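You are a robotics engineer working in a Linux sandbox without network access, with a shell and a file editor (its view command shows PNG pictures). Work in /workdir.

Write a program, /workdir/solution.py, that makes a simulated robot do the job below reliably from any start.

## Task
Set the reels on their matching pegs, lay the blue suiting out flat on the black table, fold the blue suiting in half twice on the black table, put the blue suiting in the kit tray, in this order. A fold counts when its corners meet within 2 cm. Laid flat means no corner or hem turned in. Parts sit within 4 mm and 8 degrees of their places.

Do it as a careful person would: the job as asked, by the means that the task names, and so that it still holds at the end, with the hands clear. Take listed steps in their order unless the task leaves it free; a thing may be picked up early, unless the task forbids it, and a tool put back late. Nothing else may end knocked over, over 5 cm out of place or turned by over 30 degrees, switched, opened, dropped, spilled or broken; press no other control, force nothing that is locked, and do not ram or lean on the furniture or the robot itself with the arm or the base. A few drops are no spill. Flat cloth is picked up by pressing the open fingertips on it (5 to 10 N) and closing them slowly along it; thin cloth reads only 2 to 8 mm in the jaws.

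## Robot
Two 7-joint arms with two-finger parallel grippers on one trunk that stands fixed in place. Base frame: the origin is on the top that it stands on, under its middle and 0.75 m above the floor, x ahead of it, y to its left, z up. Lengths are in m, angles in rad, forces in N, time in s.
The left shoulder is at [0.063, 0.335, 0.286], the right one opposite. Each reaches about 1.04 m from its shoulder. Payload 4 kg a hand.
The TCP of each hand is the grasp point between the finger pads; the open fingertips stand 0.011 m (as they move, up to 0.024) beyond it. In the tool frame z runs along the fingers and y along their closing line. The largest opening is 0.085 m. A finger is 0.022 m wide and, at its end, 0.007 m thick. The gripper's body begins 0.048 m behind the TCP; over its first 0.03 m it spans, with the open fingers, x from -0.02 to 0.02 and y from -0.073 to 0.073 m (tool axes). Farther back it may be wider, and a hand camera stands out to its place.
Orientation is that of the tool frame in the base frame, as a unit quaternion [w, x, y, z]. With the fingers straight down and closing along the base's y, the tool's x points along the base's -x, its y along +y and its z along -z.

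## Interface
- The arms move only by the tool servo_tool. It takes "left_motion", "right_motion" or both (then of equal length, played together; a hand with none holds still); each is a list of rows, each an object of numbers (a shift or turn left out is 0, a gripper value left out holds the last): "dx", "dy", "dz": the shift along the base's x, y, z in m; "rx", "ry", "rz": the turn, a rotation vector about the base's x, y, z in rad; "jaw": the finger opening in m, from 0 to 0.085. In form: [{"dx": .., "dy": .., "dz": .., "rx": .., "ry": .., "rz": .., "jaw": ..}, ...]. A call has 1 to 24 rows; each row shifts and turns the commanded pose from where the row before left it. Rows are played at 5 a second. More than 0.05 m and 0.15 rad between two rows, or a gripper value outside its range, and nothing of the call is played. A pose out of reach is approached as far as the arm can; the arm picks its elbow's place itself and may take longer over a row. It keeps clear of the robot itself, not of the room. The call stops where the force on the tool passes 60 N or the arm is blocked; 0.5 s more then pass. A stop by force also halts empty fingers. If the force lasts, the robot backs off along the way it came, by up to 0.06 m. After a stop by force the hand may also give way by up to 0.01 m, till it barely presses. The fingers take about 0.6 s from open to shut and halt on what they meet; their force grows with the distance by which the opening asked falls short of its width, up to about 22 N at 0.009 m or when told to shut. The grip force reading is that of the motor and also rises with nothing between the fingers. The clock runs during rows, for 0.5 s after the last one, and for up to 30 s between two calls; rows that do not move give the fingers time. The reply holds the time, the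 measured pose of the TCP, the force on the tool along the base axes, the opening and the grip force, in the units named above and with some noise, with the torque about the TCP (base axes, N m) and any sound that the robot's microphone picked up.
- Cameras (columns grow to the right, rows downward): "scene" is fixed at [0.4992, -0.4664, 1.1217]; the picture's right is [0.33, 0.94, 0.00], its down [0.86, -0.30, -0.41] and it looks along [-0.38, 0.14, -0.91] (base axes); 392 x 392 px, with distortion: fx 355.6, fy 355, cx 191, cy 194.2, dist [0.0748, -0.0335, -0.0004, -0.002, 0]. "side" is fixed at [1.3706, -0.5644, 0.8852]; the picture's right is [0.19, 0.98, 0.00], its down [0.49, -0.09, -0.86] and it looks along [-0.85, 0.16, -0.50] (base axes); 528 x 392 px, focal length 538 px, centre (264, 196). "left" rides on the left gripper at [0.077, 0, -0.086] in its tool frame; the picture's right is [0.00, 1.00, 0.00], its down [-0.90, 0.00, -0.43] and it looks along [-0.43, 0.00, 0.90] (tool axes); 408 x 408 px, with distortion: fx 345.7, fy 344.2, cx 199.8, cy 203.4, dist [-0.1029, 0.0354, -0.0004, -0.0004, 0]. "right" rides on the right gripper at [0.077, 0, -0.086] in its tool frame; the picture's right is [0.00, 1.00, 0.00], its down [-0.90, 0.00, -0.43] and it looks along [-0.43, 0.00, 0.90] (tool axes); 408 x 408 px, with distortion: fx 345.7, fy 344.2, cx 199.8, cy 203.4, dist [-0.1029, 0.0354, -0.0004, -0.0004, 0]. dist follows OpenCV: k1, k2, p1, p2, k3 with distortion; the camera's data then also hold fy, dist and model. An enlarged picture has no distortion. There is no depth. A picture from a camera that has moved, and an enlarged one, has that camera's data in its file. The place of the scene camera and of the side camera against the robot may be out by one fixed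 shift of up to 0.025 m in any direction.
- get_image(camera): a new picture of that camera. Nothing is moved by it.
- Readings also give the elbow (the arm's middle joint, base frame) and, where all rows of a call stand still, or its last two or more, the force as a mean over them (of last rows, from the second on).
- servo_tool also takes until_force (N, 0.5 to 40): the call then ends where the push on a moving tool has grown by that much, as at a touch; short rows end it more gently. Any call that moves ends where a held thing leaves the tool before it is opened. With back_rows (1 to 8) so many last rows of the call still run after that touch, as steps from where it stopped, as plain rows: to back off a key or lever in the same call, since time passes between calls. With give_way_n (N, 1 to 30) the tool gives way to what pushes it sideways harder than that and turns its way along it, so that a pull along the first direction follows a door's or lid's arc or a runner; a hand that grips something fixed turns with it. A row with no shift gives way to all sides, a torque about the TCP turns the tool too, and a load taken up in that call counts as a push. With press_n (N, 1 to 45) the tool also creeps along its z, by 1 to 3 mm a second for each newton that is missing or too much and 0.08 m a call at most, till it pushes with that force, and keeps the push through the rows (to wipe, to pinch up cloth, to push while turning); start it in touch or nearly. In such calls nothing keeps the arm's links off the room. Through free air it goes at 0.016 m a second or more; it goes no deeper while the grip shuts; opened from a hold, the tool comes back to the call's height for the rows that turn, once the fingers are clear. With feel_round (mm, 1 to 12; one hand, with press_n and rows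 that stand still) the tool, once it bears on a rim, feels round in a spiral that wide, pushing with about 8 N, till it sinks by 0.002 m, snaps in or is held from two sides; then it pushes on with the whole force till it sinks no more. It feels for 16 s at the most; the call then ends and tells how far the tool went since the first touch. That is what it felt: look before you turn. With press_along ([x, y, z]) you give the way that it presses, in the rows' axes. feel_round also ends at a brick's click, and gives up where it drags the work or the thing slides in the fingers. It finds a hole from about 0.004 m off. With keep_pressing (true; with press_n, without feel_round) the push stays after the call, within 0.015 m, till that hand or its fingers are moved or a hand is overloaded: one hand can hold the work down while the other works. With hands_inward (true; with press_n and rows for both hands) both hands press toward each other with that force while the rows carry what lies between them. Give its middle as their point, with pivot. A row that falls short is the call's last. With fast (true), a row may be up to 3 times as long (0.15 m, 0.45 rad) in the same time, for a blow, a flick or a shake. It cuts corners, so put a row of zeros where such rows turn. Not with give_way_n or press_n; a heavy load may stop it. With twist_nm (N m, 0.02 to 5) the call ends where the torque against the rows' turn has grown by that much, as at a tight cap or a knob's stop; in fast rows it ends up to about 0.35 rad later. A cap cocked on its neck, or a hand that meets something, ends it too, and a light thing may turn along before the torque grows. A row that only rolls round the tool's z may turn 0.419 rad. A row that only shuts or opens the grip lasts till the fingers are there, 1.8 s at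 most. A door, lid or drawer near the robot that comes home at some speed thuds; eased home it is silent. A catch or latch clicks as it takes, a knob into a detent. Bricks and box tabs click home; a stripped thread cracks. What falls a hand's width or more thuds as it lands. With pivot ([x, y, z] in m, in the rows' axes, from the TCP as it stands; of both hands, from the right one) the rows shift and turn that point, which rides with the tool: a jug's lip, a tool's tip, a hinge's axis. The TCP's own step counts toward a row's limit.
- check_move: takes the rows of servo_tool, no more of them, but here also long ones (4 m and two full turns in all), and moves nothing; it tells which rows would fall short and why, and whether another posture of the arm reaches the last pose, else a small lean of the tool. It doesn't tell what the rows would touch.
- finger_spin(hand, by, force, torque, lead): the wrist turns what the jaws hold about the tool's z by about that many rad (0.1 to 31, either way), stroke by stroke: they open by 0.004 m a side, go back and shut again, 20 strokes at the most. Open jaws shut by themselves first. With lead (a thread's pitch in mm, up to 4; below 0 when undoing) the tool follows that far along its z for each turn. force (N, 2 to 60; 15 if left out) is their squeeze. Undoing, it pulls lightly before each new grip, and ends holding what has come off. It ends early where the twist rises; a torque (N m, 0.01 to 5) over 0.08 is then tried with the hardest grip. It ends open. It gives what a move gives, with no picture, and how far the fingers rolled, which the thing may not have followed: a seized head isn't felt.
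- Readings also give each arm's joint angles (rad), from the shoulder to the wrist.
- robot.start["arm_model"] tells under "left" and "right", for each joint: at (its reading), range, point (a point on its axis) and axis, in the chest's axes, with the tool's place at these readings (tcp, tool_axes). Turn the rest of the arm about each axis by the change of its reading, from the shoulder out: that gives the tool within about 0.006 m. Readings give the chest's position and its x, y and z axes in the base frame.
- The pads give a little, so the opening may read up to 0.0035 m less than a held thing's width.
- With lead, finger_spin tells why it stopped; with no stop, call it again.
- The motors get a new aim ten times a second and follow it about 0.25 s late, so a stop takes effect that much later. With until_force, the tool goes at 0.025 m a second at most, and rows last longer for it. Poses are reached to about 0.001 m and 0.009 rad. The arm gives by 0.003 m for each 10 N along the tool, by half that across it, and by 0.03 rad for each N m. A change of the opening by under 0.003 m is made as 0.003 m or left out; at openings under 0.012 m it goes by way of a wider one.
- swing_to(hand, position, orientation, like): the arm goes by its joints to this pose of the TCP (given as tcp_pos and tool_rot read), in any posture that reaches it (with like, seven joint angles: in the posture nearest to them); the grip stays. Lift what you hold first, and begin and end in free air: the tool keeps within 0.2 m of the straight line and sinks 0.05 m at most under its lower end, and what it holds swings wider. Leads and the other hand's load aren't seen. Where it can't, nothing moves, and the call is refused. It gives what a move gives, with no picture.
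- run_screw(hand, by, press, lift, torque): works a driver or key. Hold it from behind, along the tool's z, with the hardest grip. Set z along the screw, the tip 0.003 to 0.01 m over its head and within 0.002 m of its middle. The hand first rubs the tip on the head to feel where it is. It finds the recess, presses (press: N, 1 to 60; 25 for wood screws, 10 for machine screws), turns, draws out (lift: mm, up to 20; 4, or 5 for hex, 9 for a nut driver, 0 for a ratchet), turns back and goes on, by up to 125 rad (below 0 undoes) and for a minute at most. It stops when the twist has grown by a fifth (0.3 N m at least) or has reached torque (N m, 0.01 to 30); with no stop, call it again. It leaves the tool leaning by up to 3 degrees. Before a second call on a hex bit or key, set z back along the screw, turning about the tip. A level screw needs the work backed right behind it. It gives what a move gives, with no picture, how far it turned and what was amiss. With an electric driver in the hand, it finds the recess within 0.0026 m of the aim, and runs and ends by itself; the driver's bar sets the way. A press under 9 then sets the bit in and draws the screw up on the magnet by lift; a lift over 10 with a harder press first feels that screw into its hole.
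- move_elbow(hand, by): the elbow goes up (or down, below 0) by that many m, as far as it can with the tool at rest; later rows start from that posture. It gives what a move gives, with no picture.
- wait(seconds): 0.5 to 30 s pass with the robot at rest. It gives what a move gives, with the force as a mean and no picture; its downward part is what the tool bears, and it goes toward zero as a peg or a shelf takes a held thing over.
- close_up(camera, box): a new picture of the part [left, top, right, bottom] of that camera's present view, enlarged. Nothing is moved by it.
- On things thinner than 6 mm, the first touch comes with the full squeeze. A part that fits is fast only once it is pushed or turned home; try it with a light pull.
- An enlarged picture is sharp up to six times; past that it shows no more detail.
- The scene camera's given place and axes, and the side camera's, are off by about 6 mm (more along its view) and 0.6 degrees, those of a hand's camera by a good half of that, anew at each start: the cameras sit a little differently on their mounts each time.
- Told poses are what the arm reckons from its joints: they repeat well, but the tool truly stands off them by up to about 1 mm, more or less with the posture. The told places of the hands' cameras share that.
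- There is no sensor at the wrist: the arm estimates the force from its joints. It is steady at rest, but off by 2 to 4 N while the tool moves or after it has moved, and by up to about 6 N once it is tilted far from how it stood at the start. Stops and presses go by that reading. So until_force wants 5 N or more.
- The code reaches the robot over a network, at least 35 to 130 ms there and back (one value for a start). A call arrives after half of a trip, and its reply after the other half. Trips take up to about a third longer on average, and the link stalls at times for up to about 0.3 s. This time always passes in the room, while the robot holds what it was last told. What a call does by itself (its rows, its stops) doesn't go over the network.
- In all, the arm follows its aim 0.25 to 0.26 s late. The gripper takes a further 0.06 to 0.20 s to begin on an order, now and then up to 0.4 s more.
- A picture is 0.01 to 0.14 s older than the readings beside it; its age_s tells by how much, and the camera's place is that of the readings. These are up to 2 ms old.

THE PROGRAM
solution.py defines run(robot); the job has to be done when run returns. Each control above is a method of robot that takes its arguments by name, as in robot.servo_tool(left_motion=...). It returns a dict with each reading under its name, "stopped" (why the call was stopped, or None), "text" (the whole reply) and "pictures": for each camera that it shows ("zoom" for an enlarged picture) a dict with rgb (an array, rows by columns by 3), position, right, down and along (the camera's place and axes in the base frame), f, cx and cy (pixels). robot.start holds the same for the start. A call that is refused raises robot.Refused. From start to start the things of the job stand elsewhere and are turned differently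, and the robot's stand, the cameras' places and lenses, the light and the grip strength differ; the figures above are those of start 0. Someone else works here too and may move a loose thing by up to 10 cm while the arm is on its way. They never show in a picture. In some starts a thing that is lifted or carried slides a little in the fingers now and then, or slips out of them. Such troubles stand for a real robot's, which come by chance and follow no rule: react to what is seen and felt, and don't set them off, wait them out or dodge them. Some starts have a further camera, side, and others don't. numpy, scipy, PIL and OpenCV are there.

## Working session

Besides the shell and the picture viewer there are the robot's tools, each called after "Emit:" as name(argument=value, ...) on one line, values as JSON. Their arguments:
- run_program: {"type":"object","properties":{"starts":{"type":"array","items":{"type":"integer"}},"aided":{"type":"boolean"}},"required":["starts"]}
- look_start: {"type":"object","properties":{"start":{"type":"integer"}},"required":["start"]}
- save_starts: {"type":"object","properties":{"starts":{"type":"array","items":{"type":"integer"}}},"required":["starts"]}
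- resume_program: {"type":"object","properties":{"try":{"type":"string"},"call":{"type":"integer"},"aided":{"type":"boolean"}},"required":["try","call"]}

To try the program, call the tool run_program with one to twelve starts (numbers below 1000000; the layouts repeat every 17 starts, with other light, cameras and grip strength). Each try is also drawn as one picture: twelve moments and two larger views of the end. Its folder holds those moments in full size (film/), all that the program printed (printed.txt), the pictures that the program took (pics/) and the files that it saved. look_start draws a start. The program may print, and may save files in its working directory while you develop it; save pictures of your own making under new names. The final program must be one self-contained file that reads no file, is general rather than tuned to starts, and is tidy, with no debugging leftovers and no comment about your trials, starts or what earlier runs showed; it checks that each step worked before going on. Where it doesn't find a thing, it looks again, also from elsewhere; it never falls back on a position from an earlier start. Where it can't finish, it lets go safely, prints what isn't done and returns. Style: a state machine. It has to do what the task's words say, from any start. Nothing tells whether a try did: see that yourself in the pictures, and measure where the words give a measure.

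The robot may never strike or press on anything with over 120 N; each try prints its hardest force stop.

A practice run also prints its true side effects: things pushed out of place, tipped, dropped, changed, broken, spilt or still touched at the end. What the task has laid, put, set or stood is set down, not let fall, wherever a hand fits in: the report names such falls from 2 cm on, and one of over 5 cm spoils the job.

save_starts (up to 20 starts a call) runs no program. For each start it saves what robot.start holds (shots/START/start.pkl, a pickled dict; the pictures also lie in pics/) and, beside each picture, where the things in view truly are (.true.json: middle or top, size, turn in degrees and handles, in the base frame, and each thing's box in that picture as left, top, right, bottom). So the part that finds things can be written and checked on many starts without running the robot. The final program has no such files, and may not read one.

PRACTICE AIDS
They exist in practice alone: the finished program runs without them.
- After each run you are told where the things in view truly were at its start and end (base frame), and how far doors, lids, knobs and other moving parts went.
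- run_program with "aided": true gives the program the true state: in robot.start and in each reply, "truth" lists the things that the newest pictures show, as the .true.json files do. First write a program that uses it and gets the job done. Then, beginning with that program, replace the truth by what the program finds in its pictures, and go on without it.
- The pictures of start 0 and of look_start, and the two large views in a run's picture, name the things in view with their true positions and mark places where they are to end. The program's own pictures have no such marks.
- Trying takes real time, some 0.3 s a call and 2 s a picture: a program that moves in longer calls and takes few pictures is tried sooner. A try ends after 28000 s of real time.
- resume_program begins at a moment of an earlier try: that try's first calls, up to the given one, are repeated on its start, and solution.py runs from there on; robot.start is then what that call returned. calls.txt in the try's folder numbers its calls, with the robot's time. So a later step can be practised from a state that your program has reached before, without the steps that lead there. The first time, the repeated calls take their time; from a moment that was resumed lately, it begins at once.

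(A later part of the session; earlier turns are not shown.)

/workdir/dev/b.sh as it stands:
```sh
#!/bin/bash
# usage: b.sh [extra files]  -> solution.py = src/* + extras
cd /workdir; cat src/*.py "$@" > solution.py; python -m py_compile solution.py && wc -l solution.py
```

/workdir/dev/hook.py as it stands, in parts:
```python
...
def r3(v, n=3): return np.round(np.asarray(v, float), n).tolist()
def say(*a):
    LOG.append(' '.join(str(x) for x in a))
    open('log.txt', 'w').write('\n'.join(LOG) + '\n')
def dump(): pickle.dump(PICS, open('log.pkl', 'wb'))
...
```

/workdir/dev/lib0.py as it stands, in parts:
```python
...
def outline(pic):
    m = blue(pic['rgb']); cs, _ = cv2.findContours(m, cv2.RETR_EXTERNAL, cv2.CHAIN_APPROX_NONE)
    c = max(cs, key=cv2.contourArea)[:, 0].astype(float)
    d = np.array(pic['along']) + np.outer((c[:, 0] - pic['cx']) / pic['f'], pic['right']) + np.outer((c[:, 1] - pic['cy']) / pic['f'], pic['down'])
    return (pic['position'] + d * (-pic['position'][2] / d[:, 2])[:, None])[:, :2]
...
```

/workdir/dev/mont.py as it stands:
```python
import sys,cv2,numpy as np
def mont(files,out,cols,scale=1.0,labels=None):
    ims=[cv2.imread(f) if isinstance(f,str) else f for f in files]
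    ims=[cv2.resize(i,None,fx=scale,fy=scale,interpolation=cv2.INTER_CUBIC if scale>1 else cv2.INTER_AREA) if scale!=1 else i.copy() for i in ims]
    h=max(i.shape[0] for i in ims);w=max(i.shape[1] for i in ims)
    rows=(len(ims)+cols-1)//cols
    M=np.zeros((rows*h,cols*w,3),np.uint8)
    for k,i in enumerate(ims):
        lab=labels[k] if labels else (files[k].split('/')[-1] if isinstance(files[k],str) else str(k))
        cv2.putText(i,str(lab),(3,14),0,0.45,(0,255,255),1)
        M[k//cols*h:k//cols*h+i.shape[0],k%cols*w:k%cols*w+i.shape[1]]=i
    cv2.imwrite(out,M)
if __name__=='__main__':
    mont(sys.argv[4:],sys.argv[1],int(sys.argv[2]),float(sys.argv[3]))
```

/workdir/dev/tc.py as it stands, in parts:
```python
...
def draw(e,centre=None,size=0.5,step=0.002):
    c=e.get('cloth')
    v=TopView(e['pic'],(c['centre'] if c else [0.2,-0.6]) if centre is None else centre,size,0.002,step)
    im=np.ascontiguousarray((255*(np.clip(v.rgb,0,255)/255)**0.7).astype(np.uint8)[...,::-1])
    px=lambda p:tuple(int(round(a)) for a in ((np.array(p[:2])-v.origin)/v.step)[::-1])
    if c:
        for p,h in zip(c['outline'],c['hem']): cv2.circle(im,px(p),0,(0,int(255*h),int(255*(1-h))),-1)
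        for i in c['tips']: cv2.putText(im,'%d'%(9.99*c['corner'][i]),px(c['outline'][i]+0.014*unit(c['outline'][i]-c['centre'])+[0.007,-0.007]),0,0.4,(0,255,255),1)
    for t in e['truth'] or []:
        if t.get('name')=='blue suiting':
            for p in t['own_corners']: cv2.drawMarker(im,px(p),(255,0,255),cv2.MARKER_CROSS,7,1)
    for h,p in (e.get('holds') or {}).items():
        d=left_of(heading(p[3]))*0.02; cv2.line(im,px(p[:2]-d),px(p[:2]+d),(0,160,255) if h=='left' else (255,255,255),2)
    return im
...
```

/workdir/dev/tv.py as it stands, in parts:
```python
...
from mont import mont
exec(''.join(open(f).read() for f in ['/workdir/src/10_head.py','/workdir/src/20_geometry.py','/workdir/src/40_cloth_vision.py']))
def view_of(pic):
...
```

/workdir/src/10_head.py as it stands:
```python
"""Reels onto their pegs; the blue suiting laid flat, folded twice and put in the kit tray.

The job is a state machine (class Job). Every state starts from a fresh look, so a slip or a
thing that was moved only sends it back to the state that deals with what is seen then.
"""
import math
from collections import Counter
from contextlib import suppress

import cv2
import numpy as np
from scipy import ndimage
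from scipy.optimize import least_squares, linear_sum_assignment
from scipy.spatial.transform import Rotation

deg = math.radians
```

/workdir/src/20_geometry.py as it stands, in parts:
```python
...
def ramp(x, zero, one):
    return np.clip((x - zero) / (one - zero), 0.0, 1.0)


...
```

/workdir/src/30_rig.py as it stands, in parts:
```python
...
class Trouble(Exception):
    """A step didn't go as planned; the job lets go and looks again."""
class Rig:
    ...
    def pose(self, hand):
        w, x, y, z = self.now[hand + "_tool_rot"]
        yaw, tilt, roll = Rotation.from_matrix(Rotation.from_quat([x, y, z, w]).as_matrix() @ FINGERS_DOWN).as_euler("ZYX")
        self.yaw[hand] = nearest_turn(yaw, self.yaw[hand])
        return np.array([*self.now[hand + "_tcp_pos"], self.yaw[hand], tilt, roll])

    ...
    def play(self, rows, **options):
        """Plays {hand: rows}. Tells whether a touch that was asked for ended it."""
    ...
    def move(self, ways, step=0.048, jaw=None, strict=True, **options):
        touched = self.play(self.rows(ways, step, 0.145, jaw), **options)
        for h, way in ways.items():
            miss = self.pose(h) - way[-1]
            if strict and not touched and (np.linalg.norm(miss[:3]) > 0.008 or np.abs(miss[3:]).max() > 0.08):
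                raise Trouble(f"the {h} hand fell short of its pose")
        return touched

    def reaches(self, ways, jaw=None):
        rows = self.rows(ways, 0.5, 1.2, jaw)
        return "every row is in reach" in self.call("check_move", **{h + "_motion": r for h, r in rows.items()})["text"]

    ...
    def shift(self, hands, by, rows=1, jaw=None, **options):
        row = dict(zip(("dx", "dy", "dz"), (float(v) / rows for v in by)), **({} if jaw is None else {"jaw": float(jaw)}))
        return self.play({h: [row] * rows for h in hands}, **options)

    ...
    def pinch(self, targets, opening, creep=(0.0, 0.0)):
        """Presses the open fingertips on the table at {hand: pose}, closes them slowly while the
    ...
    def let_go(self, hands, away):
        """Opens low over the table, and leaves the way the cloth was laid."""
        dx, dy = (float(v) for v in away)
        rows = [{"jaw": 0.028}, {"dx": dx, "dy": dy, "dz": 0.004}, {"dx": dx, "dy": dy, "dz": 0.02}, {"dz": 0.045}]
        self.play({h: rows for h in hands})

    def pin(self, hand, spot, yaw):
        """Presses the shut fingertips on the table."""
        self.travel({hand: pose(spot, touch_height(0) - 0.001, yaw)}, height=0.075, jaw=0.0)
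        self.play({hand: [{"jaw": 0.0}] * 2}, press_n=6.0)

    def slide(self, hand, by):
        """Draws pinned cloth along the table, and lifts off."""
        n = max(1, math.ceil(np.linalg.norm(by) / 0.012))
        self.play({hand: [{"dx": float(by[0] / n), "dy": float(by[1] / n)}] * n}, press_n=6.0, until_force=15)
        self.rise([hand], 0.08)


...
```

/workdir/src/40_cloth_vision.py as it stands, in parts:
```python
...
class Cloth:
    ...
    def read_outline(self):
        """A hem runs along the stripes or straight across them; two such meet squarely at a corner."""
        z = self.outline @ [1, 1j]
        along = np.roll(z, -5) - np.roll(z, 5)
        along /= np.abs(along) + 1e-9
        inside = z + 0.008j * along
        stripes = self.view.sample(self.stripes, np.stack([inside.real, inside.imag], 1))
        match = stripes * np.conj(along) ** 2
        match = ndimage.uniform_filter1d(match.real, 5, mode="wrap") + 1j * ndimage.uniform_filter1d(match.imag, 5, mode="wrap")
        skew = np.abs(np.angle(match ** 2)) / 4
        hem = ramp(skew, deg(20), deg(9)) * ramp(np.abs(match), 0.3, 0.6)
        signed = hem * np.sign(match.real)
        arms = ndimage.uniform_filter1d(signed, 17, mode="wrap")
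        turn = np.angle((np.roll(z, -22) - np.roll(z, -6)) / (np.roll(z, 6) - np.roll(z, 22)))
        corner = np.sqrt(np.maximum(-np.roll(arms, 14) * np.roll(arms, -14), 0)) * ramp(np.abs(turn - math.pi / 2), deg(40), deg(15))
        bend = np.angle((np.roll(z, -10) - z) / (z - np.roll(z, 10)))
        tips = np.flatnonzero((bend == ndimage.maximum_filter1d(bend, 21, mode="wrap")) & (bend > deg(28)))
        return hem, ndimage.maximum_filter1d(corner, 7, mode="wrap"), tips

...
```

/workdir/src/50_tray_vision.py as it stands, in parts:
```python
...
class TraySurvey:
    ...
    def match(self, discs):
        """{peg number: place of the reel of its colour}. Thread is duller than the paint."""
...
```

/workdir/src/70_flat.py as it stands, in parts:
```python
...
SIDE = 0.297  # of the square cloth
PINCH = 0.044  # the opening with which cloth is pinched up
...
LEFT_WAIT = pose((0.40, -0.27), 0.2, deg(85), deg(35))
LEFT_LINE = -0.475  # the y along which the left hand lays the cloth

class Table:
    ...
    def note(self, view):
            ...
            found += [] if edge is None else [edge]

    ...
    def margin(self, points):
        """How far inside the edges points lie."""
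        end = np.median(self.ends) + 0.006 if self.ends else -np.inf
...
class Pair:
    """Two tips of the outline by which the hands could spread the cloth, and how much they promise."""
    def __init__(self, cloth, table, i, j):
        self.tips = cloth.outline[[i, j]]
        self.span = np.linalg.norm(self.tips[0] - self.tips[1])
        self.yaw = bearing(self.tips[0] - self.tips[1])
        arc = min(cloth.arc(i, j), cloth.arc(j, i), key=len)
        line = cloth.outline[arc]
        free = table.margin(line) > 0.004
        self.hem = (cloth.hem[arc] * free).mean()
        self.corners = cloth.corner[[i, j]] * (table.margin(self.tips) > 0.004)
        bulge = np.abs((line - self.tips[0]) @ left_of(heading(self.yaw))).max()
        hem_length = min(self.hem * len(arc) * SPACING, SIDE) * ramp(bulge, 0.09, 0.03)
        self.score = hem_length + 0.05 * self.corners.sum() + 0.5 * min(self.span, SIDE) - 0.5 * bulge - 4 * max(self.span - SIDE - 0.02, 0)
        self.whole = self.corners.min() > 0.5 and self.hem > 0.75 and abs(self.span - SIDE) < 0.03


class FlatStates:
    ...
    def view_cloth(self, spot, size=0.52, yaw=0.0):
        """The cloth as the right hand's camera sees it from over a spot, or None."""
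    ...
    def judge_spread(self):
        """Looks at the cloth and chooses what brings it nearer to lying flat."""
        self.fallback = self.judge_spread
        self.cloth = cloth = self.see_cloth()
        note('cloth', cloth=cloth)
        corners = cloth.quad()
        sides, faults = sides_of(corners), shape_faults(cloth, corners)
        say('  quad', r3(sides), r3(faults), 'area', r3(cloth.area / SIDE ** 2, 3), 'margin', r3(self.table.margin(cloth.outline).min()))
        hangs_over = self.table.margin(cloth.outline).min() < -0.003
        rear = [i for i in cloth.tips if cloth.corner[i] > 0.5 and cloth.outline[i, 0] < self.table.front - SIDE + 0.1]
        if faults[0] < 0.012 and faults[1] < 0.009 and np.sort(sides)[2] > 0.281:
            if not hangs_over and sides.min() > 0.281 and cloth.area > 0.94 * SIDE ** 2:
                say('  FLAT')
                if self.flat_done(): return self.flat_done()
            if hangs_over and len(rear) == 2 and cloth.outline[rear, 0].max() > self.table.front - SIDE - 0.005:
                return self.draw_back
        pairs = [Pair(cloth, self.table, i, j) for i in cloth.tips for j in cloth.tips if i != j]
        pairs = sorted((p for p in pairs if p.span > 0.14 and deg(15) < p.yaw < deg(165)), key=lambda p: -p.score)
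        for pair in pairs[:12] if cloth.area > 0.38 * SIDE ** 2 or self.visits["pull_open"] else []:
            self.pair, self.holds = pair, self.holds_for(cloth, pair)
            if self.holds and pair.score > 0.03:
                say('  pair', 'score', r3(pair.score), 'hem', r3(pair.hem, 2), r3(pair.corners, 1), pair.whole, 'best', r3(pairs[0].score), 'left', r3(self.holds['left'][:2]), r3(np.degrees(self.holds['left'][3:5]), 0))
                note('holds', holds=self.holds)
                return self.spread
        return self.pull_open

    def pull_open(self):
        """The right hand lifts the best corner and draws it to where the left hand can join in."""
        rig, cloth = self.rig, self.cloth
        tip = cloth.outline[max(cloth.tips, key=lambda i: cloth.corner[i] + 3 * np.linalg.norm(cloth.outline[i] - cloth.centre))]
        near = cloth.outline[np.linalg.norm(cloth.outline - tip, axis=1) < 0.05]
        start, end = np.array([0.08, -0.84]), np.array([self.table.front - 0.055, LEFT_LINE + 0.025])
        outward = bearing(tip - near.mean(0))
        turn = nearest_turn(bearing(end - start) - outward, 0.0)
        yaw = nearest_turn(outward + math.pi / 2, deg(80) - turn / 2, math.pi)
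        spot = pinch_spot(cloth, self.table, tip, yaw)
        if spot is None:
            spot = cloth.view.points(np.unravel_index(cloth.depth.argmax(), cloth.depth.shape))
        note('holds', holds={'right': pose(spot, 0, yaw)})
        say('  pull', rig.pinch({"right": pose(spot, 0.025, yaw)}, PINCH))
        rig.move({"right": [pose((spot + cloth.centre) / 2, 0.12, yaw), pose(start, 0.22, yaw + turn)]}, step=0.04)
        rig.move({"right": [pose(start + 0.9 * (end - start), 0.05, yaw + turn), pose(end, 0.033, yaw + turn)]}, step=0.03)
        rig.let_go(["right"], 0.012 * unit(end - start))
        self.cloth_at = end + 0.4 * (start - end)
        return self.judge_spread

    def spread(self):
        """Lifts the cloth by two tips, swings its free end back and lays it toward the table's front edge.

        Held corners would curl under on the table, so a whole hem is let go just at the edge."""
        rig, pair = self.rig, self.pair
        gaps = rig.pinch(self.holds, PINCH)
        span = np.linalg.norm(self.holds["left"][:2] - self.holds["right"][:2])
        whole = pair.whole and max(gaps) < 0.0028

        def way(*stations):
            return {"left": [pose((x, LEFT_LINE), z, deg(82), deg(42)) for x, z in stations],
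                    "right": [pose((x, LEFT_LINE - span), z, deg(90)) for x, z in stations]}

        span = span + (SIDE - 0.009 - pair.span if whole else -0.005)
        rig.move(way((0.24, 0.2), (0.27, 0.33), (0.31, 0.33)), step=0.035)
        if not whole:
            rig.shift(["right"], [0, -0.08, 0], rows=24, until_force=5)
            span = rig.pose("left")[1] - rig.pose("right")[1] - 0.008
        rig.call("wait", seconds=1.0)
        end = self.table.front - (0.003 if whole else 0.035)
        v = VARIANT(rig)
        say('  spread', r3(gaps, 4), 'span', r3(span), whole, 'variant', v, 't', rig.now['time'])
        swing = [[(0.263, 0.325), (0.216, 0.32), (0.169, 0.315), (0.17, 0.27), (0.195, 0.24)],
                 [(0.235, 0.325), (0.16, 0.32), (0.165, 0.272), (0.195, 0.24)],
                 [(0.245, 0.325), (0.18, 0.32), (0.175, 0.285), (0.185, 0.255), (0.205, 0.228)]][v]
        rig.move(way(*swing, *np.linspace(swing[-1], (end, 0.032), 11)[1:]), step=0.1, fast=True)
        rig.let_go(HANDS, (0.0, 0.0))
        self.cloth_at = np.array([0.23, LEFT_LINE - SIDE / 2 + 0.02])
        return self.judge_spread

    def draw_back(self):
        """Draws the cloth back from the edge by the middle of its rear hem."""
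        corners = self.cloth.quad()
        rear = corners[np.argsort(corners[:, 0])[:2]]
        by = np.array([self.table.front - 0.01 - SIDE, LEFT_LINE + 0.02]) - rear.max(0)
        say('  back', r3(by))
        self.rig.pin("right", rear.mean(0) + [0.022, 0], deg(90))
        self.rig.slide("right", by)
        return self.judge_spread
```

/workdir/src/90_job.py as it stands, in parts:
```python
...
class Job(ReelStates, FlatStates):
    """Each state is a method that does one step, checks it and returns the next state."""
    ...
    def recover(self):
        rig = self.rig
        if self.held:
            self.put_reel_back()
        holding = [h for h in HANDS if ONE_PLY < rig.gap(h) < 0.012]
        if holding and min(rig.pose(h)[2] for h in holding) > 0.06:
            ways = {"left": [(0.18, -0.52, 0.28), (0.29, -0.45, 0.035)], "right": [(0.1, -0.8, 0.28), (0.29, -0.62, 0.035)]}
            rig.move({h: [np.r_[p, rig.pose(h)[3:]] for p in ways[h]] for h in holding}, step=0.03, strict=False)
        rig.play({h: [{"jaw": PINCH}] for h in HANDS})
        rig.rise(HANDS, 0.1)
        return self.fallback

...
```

Emit:
run_program(starts=[1,8,9,10,13,15], aided=true)

```text
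start 1: the program ran to its end; ended at 161 s after 68 calls; force stops 0; side effects: none; picture: runs/032_start1/film.png
truly, at the start (base frame, m): kit tray middle [0.199, -0.074, 0.02], turned 3.0 degrees; cream thread reel middle [0.252, -0.142, 0.031], turned 3.0 degrees; teal thread reel middle [0.147, -0.139, 0.031], turned 3.0 degrees; orange thread reel middle [0.156, -0.056, 0.031], turned 3.0 degrees; purple thread reel middle [0.254, -0.06, 0.031], turned 3.0 degrees; blue suiting middle [0.022, -0.807, 0.014], its own corners [[-0.07, -0.821, 0.0], [-0.02, -0.708, 0.0], [-0.008, -0.748, 0.003], [0.1, -0.916, 0.0]], 28% lying open; black table top [-0.057, -0.128, 0.0], turned 90.0 degrees; kit tray top [0.2, -0.105, 0.005], turned 3.0 degrees
truly, at the end (base frame, m): kit tray middle [0.199, -0.074, 0.02], turned 3.0 degrees; cream thread reel middle [0.252, -0.142, 0.031], turned 3.0 degrees; teal thread reel middle [0.147, -0.139, 0.031], turned 3.0 degrees; orange thread reel middle [0.156, -0.056, 0.031], turned 3.0 degrees; purple thread reel middle [0.254, -0.06, 0.031], turned 3.0 degrees; blue suiting middle [0.278, -0.534, 0.006], its own corners [[0.16, -0.458, 0.004], [0.147, -0.636, 0.001], [0.324, -0.668, 0.001], [0.31, -0.532, 0.012]], 48% lying open; black table top [-0.057, -0.128, 0.0], turned 90.0 degrees; kit tray top [0.2, -0.105, 0.005], turned 3.0 degrees

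start 8: the program ran to its end; ended at 156 s after 69 calls; force stops 0; side effects: none; picture: runs/032_start8/film.png
truly, at the start (base frame, m): kit tray middle [0.21, -0.091, 0.02], turned 165.0 degrees; cream thread reel middle [0.181, -0.01, 0.031], turned 165.0 degrees; teal thread reel middle [0.28, -0.045, 0.031], turned 165.0 degrees; orange thread reel middle [0.246, -0.121, 0.031], turned 165.0 degrees; purple thread reel middle [0.153, -0.088, 0.031], turned 165.0 degrees; blue suiting middle [0.03, -0.778, 0.014], its own corners [[-0.055, -0.815, 0.008], [-0.048, -0.7, 0.02], [-0.013, -0.707, 0.0], [0.144, -0.828, 0.0]], 27% lying open; black table top [-0.057, -0.128, 0.0], turned 90.0 degrees; kit tray top [0.218, -0.061, 0.005], turned 165.0 degrees
truly, at the end (base frame, m): kit tray middle [0.21, -0.091, 0.02], turned 165.0 degrees; cream thread reel middle [0.181, -0.01, 0.031], turned 165.0 degrees; teal thread reel middle [0.28, -0.045, 0.031], turned 165.0 degrees; orange thread reel middle [0.246, -0.121, 0.031], turned 165.0 degrees; purple thread reel middle [0.153, -0.088, 0.031], turned 165.0 degrees; blue suiting middle [0.264, -0.524, 0.003], its own corners [[0.322, -0.66, 0.0], [0.15, -0.679, 0.0], [0.124, -0.387, 0.002], [0.296, -0.46, 0.001]], 75% lying open; black table top [-0.057, -0.128, 0.0], turned 90.0 degrees; kit tray top [0.218, -0.061, 0.005], turned 165.0 degrees

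start 9: the program ran to its end; ended at 157 s after 66 calls; force stops 0; side effects: none; picture: runs/032_start9/film.png
truly, at the start (base frame, m): kit tray middle [0.235, -0.069, 0.02], turned -8.0 degrees; cream thread reel middle [0.274, -0.146, 0.031], turned -8.0 degrees; teal thread reel middle [0.171, -0.122, 0.031], turned -8.0 degrees; orange thread reel middle [0.196, -0.043, 0.031], turned -8.0 degrees; purple thread reel middle [0.292, -0.065, 0.031], turned -8.0 degrees; blue suiting middle [0.091, -0.721, 0.015], its own corners [[0.005, -0.743, 0.01], [0.025, -0.647, 0.023], [0.046, -0.659, 0.004], [0.211, -0.792, 0.0]], 28% lying open; black table top [-0.057, -0.129, 0.0], turned 90.0 degrees; kit tray top [0.231, -0.099, 0.005], turned -8.0 degrees
truly, at the end (base frame, m): kit tray middle [0.235, -0.069, 0.02], turned -8.0 degrees; cream thread reel middle [0.274, -0.146, 0.031], turned -8.0 degrees; teal thread reel middle [0.171, -0.122, 0.031], turned -8.0 degrees; orange thread reel middle [0.196, -0.043, 0.031], turned -8.0 degrees; purple thread reel middle [0.292, -0.065, 0.031], turned -8.0 degrees; blue suiting middle [0.294, -0.582, 0.008], its own corners [[0.364, -0.661, 0.006], [0.196, -0.651, 0.007], [0.293, -0.459, 0.002], [0.339, -0.506, 0.0]], 39% lying open; black table top [-0.057, -0.129, 0.0], turned 90.0 degrees; kit tray top [0.231, -0.099, 0.005], turned -8.0 degrees

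start 10: the program ran to its end; ended at 167 s after 68 calls; force stops 0; side effects: none; picture: runs/032_start10/film.png
truly, at the start (base frame, m): kit tray middle [0.232, -0.001, 0.02], turned 5.0 degrees; cream thread reel middle [0.289, -0.066, 0.031], turned 5.0 degrees; teal thread reel middle [0.183, -0.068, 0.031], turned 5.0 degrees; orange thread reel middle [0.189, 0.015, 0.031], turned 5.0 degrees; purple thread reel middle [0.287, 0.016, 0.031], turned 5.0 degrees; blue suiting middle [0.02, -0.748, 0.014], its own corners [[-0.062, -0.771, 0.0], [-0.028, -0.649, 0.0], [-0.01, -0.704, 0.012], [0.107, -0.856, 0.0]], 30% lying open; black table top [-0.057, -0.129, 0.0], turned 90.0 degrees; kit tray top [0.235, -0.032, 0.005], turned 5.0 degrees
truly, at the end (base frame, m): kit tray middle [0.232, -0.001, 0.02], turned 5.0 degrees; cream thread reel middle [0.289, -0.066, 0.031], turned 5.0 degrees; teal thread reel middle [0.183, -0.068, 0.031], turned 5.0 degrees; orange thread reel middle [0.189, 0.015, 0.031], turned 5.0 degrees; purple thread reel middle [0.287, 0.016, 0.031], turned 5.0 degrees; blue suiting middle [0.319, -0.598, 0.012], its own corners [[0.354, -0.694, 0.01], [0.254, -0.729, 0.02], [0.254, -0.49, 0.001], [0.309, -0.452, 0.004]], 38% lying open; black table top [-0.057, -0.129, 0.0], turned 90.0 degrees; kit tray top [0.235, -0.032, 0.005], turned 5.0 degrees

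start 13: the program ran to its end; ended at 161 s after 66 calls; force stops 0; side effects: none; picture: runs/032_start13/film.png
truly, at the start (base frame, m): kit tray middle [0.204, -0.096, 0.02], turned -172.0 degrees; cream thread reel middle [0.144, -0.034, 0.031], turned -172.0 degrees; teal thread reel middle [0.249, -0.027, 0.031], turned -172.0 degrees; orange thread reel middle [0.248, -0.11, 0.031], turned -172.0 degrees; purple thread reel middle [0.15, -0.116, 0.031], turned -172.0 degrees; blue suiting middle [0.029, -0.827, 0.015], its own corners [[-0.064, -0.821, 0.001], [0.007, -0.726, 0.0], [0.001, -0.757, 0.011], [0.103, -0.94, -0.003]], 28% lying open; black table top [-0.057, -0.129, 0.0], turned 90.0 degrees; kit tray top [0.2, -0.066, 0.005], turned -172.0 degrees
truly, at the end (base frame, m): kit tray middle [0.204, -0.096, 0.02], turned -172.0 degrees; cream thread reel middle [0.144, -0.034, 0.031], turned -172.0 degrees; teal thread reel middle [0.249, -0.027, 0.031], turned -172.0 degrees; orange thread reel middle [0.248, -0.11, 0.031], turned -172.0 degrees; purple thread reel middle [0.15, -0.116, 0.031], turned -172.0 degrees; blue suiting middle [0.304, -0.619, 0.005], its own corners [[0.245, -0.795, 0.0], [0.344, -0.722, 0.038], [0.345, -0.465, 0.007], [0.149, -0.517, 0.0]], 67% lying open; black table top [-0.057, -0.129, 0.0], turned 90.0 degrees; kit tray top [0.2, -0.066, 0.005], turned -172.0 degrees

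start 15: the program ran to its end; ended at 220 s after 87 calls; force stops 0; side effects: none; picture: runs/032_start15/film.png
truly, at the start (base frame, m): kit tray middle [0.219, -0.066, 0.02], turned 11.0 degrees; cream thread reel middle [0.281, -0.125, 0.031], turned 11.0 degrees; teal thread reel middle [0.177, -0.137, 0.031], turned 11.0 degrees; orange thread reel middle [0.174, -0.054, 0.031], turned 11.0 degrees; purple thread reel middle [0.272, -0.044, 0.031], turned 11.0 degrees; blue suiting middle [0.103, -0.827, 0.013], its own corners [[0.011, -0.819, 0.0], [0.063, -0.729, 0.0], [0.069, -0.783, 0.008], [0.19, -0.947, -0.003]], 32% lying open; black table top [-0.057, -0.128, 0.0], turned 90.0 degrees; kit tray top [0.225, -0.096, 0.005], turned 11.0 degrees
truly, at the end (base frame, m): kit tray middle [0.219, -0.066, 0.02], turned 11.0 degrees; cream thread reel middle [0.281, -0.125, 0.031], turned 11.0 degrees; teal thread reel middle [0.177, -0.137, 0.031], turned 11.0 degrees; orange thread reel middle [0.174, -0.054, 0.031], turned 11.0 degrees; purple thread reel middle [0.272, -0.044, 0.031], turned 11.0 degrees; blue suiting middle [0.253, -0.547, 0.008], its own corners [[0.224, -0.496, 0.0], [0.34, -0.422, 0.0], [0.117, -0.53, 0.0], [0.281, -0.597, 0.033]], 41% lying open; black table top [-0.057, -0.128, 0.0], turned 90.0 degrees; kit tray top [0.225, -0.096, 0.005], turned 11.0 degrees
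```

```bash
cd /workdir; for s in 1 8 10 ; do echo "== $s"; grep -v -E "quad" runs/032_start$s/log.txt | cut -c1-130 | head -40; done; grep -c missed runs/032*/log.txt; grep -h "spread:" runs/032*/log.txt; python dev/tc.py 8 0.8 032
```

```text
== 1
look 1 open 0.28 top 0.052 [[-70, -821, 0], [-20, -708, 0], [-8, -748, 3], [100, -916, 0]]
  pull [0.002]
look 2 open 0.44 top 0.036 [[282, -677, 0], [127, -633, 0], [155, -576, 26], [294, -482, 1]]
  pair score 0.322 hem 0.44 [0.1, 0.8] False best 0.322 left [0.304, -0.438] [58.0, 30.0]
  spread [0.002, 0.0024] span 0.306 False variant 2 t 54.0
look 3 open 0.42 top 0.029 [[239, -643, 18], [331, -798, 1], [176, -600, 0], [299, -468, 11]]
  pair score 0.364 hem 0.79 [0.5, 1.0] False best 0.364 left [0.329, -0.48] [74.0, 38.0]
  spread [0.0024, 0.002] span 0.185 False variant 0 t 84.6
look 4 open 0.57 top 0.048 [[158, -554, 1], [142, -688, 0], [347, -661, 1], [320, -499, 48]]
  pair score 0.363 hem 0.79 [1.0, 1.0] False best 0.363 left [0.161, -0.495] [82.0, 30.0]
  spread [0.0027, 0.002] span 0.179 False variant 1 t 115.9
look 5 open 0.54 top 0.03 [[321, -560, 1], [340, -672, 9], [123, -668, 0], [136, -535, 2]]
  pair score 0.336 hem 0.78 [0.6, 1.0] False best 0.336 left [0.162, -0.483] [82.0, 22.0]
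  spread [0.0027, 0.0016] span 0.166 False variant 2 t 147.6
look 6 open 0.48 top 0.031 [[160, -458, 4], [147, -636, 1], [324, -668, 1], [310, -532, 12]]
  pair score 0.361 hem 0.84 [0.0, 1.0] False best 0.361 left [0.199, -0.431] [82.0, 22.0]
not done: set the reels on their pegs; lay the suiting flat; fold it twice; put it in the tray
{'judge_spread': 6, 'pull_open': 1, 'spread': 5} 160.6
== 8
look 1 open 0.27 top 0.047 [[-55, -815, 8], [-48, -700, 20], [-13, -707, 0], [144, -828, 0]]
  pull [0.0021]
look 2 open 0.5 top 0.033 [[251, -667, 3], [142, -698, 0], [121, -587, 14], [335, -432, 0]]
  pair score 0.295 hem 0.76 [0.3, 0.7] False best 0.295 left [0.188, -0.535] [82.0, 38.0]
  spread [0.0015, 0.0021] span 0.207 False variant 1 t 54.4
look 3 open 0.4 top 0.039 [[286, -731, 0], [315, -706, 3], [268, -481, 3], [269, -442, 2]]
  pair score 0.516 hem 0.94 [1.0, 0.7] True best 0.516 left [0.244, -0.459] [90.0, 22.0]
  spread [0.0015, 0.0027] span 0.252 True variant 2 t 82.8
look 4 open 0.49 top 0.028 [[378, -740, 0], [246, -737, 1], [263, -460, 0], [303, -466, 1]]
  pair score 0.483 hem 0.85 [1.0, 1.0] True best 0.483 left [0.261, -0.477] [90.0, 30.0]
  spread [0.0015, 0.0015] span 0.244 True variant 0 t 111.1
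look 5 open 0.72 top 0.027 [[125, -711, 4], [357, -738, 5], [325, -472, 2], [230, -483, 0]]
  pair score 0.347 hem 0.93 [0.0, 1.0] False best 0.347 left [0.191, -0.533] [82.0, 38.0]
  spread [0.0021, 0.0021] span 0.171 False variant 1 t 141.6
look 6 open 0.75 top 0.024 [[322, -660, 0], [150, -679, 0], [124, -387, 2], [296, -460, 1]]
  pair score 0.531 hem 0.95 [1.0, 1.0] True best 0.531 left [0.158, -0.413] [58.0, 22.0]
not done: set the reels on their pegs; lay the suiting flat; fold it twice; put it in the tray
{'judge_spread': 6, 'pull_open': 1, 'spread': 5} 155.6
== 10
look 1 open 0.3 top 0.046 [[-62, -771, 0], [-28, -649, 0], [-10, -704, 12], [107, -856, 0]]
  pull [0.0019]
look 2 open 0.68 top 0.034 [[381, -700, 0], [100, -659, 0], [112, -548, 0], [318, -473, 0]]
  pair score 0.31 hem 0.7 [0.0, 1.0] False best 0.31 left [0.303, -0.449] [66.0, 30.0]
  spread [0.0016, 0.0019] span 0.327 False variant 1 t 55.6
look 3 open 0.41 top 0.025 [[181, -649, 3], [320, -809, 1], [183, -610, 3], [310, -464, 1]]
  pair score 0.296 hem 0.56 [0.2, 0.3] False best 0.344 left [0.335, -0.486] [82.0, 38.0]
  spread [0.0029, 0.0026] span 0.225 False variant 2 t 85.5
look 4 open 0.28 top 0.032 [[323, -721, 4], [269, -671, 0], [311, -682, 9], [324, -461, 0]]
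  pair score 0.272 hem 0.38 [0.0, 0.9] False best 0.272 left [0.339, -0.505] [90.0, 38.0]
  spread [0.007, 0.0112] span 0.254 False variant 0 t 119.2
look 5 open 0.26 top 0.027 [[371, -708, 9], [327, -722, 0], [345, -671, 4], [308, -463, 1]]
  pair score 0.287 hem 0.38 [0.1, 0.5] False best 0.287 left [0.328, -0.487] [98.0, 30.0]
  spread [0.0029, 0.009] span 0.265 False variant 1 t 153.2
look 6 open 0.38 top 0.042 [[354, -694, 10], [254, -729, 20], [254, -490, 1], [309, -452, 4]]
  pair score 0.357 hem 0.69 [1.0, 0.0] False best 0.357 left [0.284, -0.511] [90.0, 38.0]
not done: set the reels on their pegs; lay the suiting flat; fold it twice; put it in the tray
{'judge_spread': 6, 'pull_open': 1, 'spread': 5} 166.1
runs/032_start1/log.txt:0
runs/032_start10/log.txt:0
runs/032_start13/log.txt:0
runs/032_start15/log.txt:0
runs/032_start8/log.txt:0
runs/032_start9/log.txt:0
spread: the left hand fell short of its pose
```

View /workdir/view/a.png

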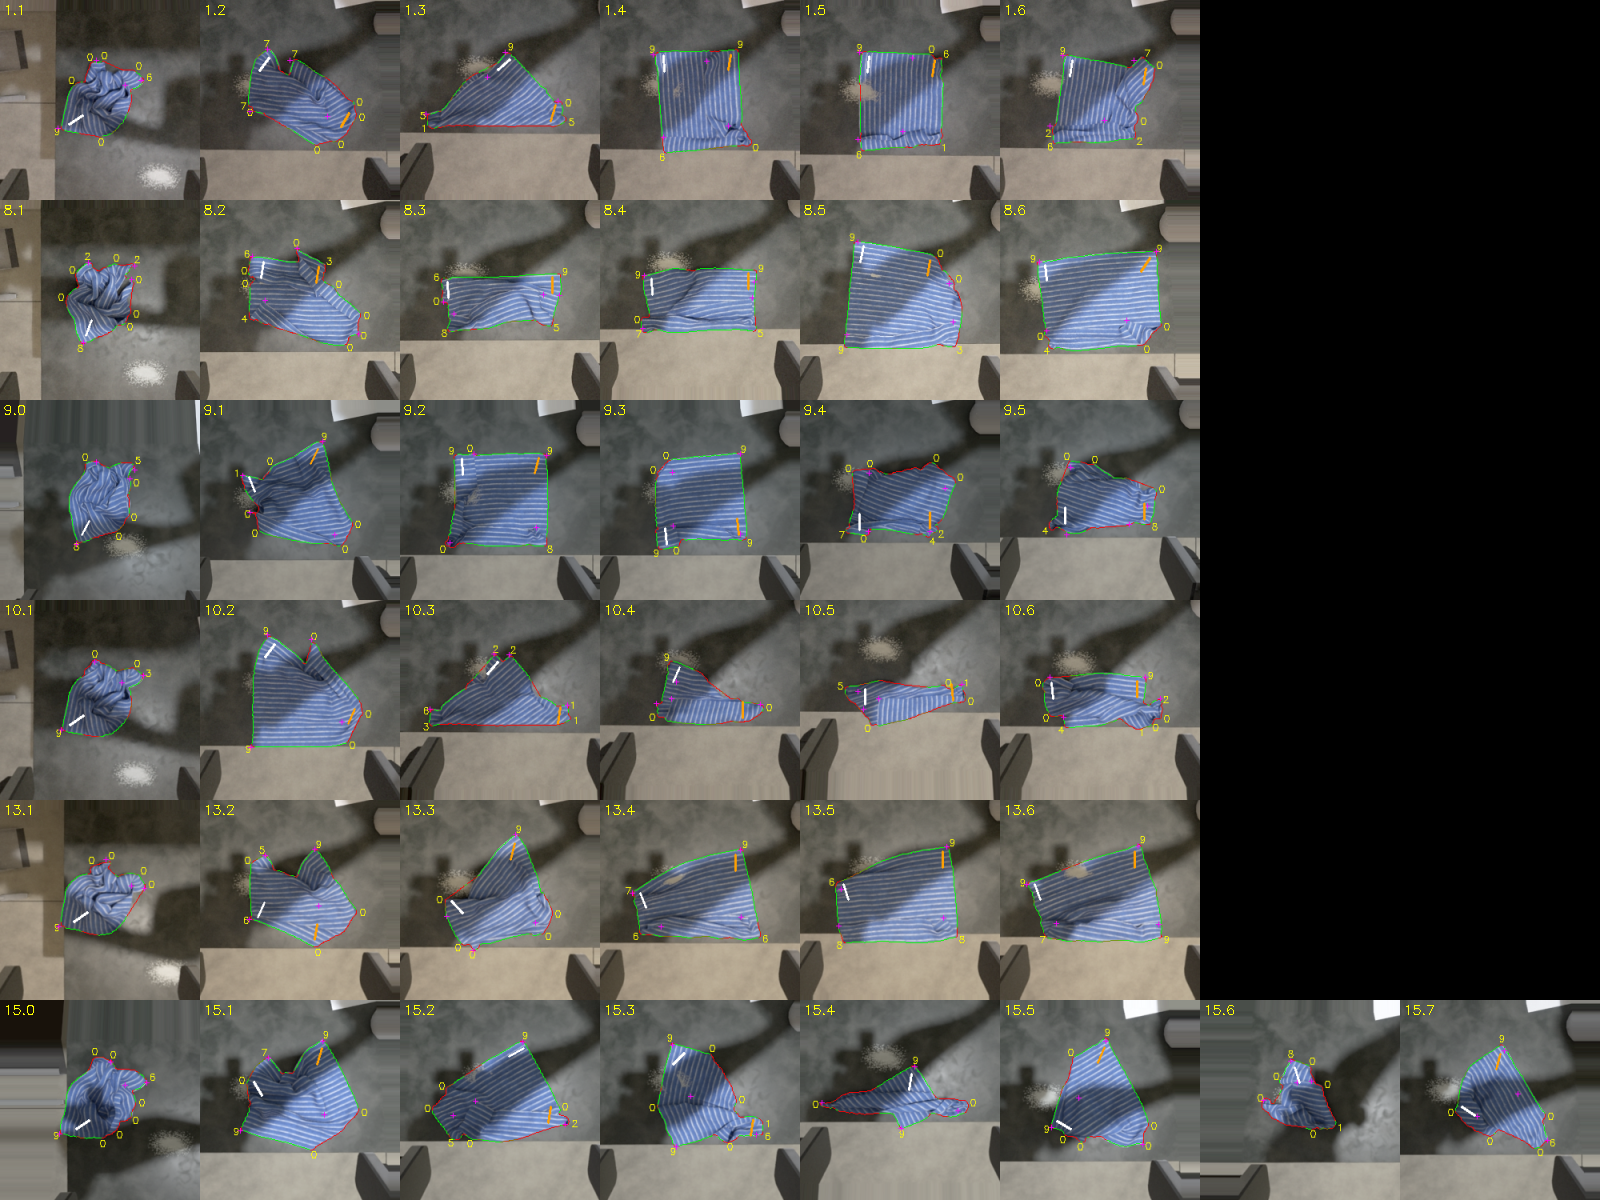

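```bash
cd /workdir
python - <<'E'
p='src/70_flat.py'; s=open(p).read()
s=s.replace("LEFT_LINE = -0.475","LEFT_LINE = -0.485")
s=s.replace('''        self.hem = (cloth.hem[arc] * free).mean()
''','''        self.hem = max(np.maximum(way * cloth.hem[arc] * free, 0).mean() for way in (-1, 1))
''')
s=s.replace("start, end = np.array([0.08, -0.84]), np.array([self.table.front - 0.055, LEFT_LINE + 0.025])","start, end = np.array([0.06, -0.84]), np.array([self.table.front - 0.075, LEFT_LINE + 0.035])")
a=s.index("        hangs_over = "); b=s.index("        pairs = [Pair(")
s=s[:a]+'''        hangs_over = self.table.margin(cloth.outline).min() < -0.003
        if faults[0] < 0.012 and faults[1] < 0.009 and not hangs_over and sides.min() > 0.281 and cloth.area > 0.94 * SIDE ** 2:
            say('  FLAT')
            return self.flat_done
'''+s[b:]
a=s.index("    def spread(self)")
s=s[:a]+'''    def spread(self):
        """Lifts the cloth by two tips, draws it taut and lays it toward the table's front edge.

        Held corners would curl under on the table, so they are let go just at the edge."""
        rig, pair = self.rig, self.pair
        gaps = rig.pinch(self.holds, PINCH)
        span = np.linalg.norm(self.holds["left"][:2] - self.holds["right"][:2])
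        whole = pair.whole and max(gaps) < 0.0028

        def way(*stations):
            return {"left": [pose((x, LEFT_LINE), z, np.interp(x, [0.13, 0.28], [deg(64), deg(88)]), deg(45)) for x, z in stations],
                    "right": [pose((x, LEFT_LINE - span), z, deg(90)) for x, z in stations]}

        span = span + (SIDE - 0.009 - pair.span if whole else -0.005)
        rig.move(way((0.2, 0.2), (0.17, 0.33)), step=0.035)
        for _ in range(0 if whole else 2):
            taut = rig.shift(["right"], [0, -0.072, 0], rows=24, until_force=5)
            span = rig.pose("left")[1] - rig.pose("right")[1] - 0.008 * taut
            if taut:
                break
        say('  spread', r3(gaps, 4), 'span', r3(span), whole, 't', rig.now['time'])
        rig.move(way((0.13, 0.33), (0.13, 0.3)), step=0.02)
        SURVEY(rig, span)
        reach = self.table.front + 0.003 + 0.032  # x + z stays the same, so the cloth is neither dragged nor pleated
        rig.move(way((0.13, 0.285), (0.145, reach - 0.145), (0.28, reach - 0.28), (reach - 0.032, 0.032)), step=0.02)
        rig.let_go(["right"], (0.0, 0.0))
        self.cloth_at = np.array([0.24, LEFT_LINE - SIDE / 2 + 0.02])
        return self.draw_back

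    def draw_back(self):
        """The right hand pins the cloth before the left lets go, so it can't slide off, and draws it back."""
        rig = self.rig
        cloth = self.view_cloth(self.cloth_at)
        if cloth is not None: note('cloth', cloth=cloth)
        if cloth is None or cloth.area < 0.3 * SIDE ** 2:
            raise Trouble("too little of the suiting lies on the table")
        middle = cloth.outline[np.abs(cloth.outline[:, 1] - cloth.centre[1]) < 0.02]
        start = np.array([middle[:, 0].min() + 0.022, cloth.centre[1]])
        rear = [i for i in cloth.tips if cloth.corner[i] > 0.5 and cloth.outline[i, 0] < start[0] + 0.02]
        square = len(rear) == 2 and np.ptp(cloth.outline[rear, 1]) > SIDE - 0.02
        if square:
            by = np.array([self.table.front - 0.01 - SIDE, LEFT_LINE + 0.02]) - cloth.outline[rear].max(0)
        else:
            by = np.array([min(0.11 - cloth.outline[:, 0].min(), -0.03), 0.0])
        say('  back', square, r3(by))
        rig.pin("right", start, deg(90))
        rig.let_go(["left"], (0.0, 0.0))
        rig.slide("right", by)
        self.cloth_at = cloth.centre + by
        return self.judge_spread
'''
open(p,'w').write(s)
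p='src/40_cloth_vision.py'; s=open(p).read()
s=s.replace('''        hem = ramp(skew, deg(20), deg(9)) * ramp(np.abs(match), 0.3, 0.6)
        signed = hem * np.sign(match.real)
        arms = ndimage.uniform_filter1d(signed, 17, mode="wrap")''','''        hem = ramp(skew, deg(20), deg(9)) * ramp(np.abs(match), 0.3, 0.6) * np.sign(match.real)
        arms = ndimage.uniform_filter1d(hem, 17, mode="wrap")''')
s=s.replace('"""A hem runs along the stripes or straight across them; two such meet squarely at a corner."""','"""A hem runs along the stripes (+1) or straight across them (-1); two such meet squarely at a corner."""')
open(p,'w').write(s)
p='src/90_job.py'; s=open(p).read()
a=s.index("        if holding and"); b=s.index("        rig.play({h: [{\"jaw\": PINCH}]")
s=s[:a]+'''        if holding and max(rig.pose(h)[2] - 0.06 + (rig.pose(h)[0] > 0.34) for h in holding) > 0:
            ways = {"left": [(0.17, -0.52, 0.28), (0.29, -0.44, 0.035)], "right": [(0.08, -0.8, 0.28), (0.28, -0.66, 0.035)]}
            rig.move({h: [np.r_[p, rig.pose(h)[3:]] for p in [(*rig.pose(h)[:2], 0.28), *ways[h]]] for h in holding}, step=0.03, strict=False)
'''+s[b:]
open(p,'w').write(s)
p='dev/tc.py'; s=open(p).read()
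s=s.replace("zip(c['outline'],c['hem'])","zip(c['outline'],np.abs(c['hem']))")
open(p,'w').write(s)
E
cat > dev/x7.py <<'E'
def print(*a):
    say(*a)
    if "doesn't show" in a[0]: raise SystemExit
_k = [0]
def SURVEY(rig, span):
    _k[0] += 1
    if _k[0] > 1 or 'side' not in rig.robot.start['pictures']: return
    for y in (-0.47, -0.5, -0.53):
        for x in (0.11, 0.09, 0.07):
            ok = [(a, t) for a in (45, 55, 65) for t in (40, 50, 60) if rig.reaches({'left': [pose((x, y), 0.28, deg(a), deg(t))], 'right': [pose((x, y - 0.25), 0.28, deg(90))]})]
            say('survey', x, y, ok)
def run(robot):
    global LOOKOUTS
    LOOKOUTS = LOOKOUTS[:2]
    job = Job(robot); job.fallback = job.judge_spread
    sp = Job.spread
    def spread(self):
        if self.visits['spread'] > 4: return None
        return sp(self)
    Job.spread = spread
    try: job.run()
    except SystemExit: pass
    finally:
        say(dict(job.visits), job.rig.now['time'])
        dump()
E
dev/b.sh dev/hook.py dev/x7.py
```

```text
1132 solution.py
```

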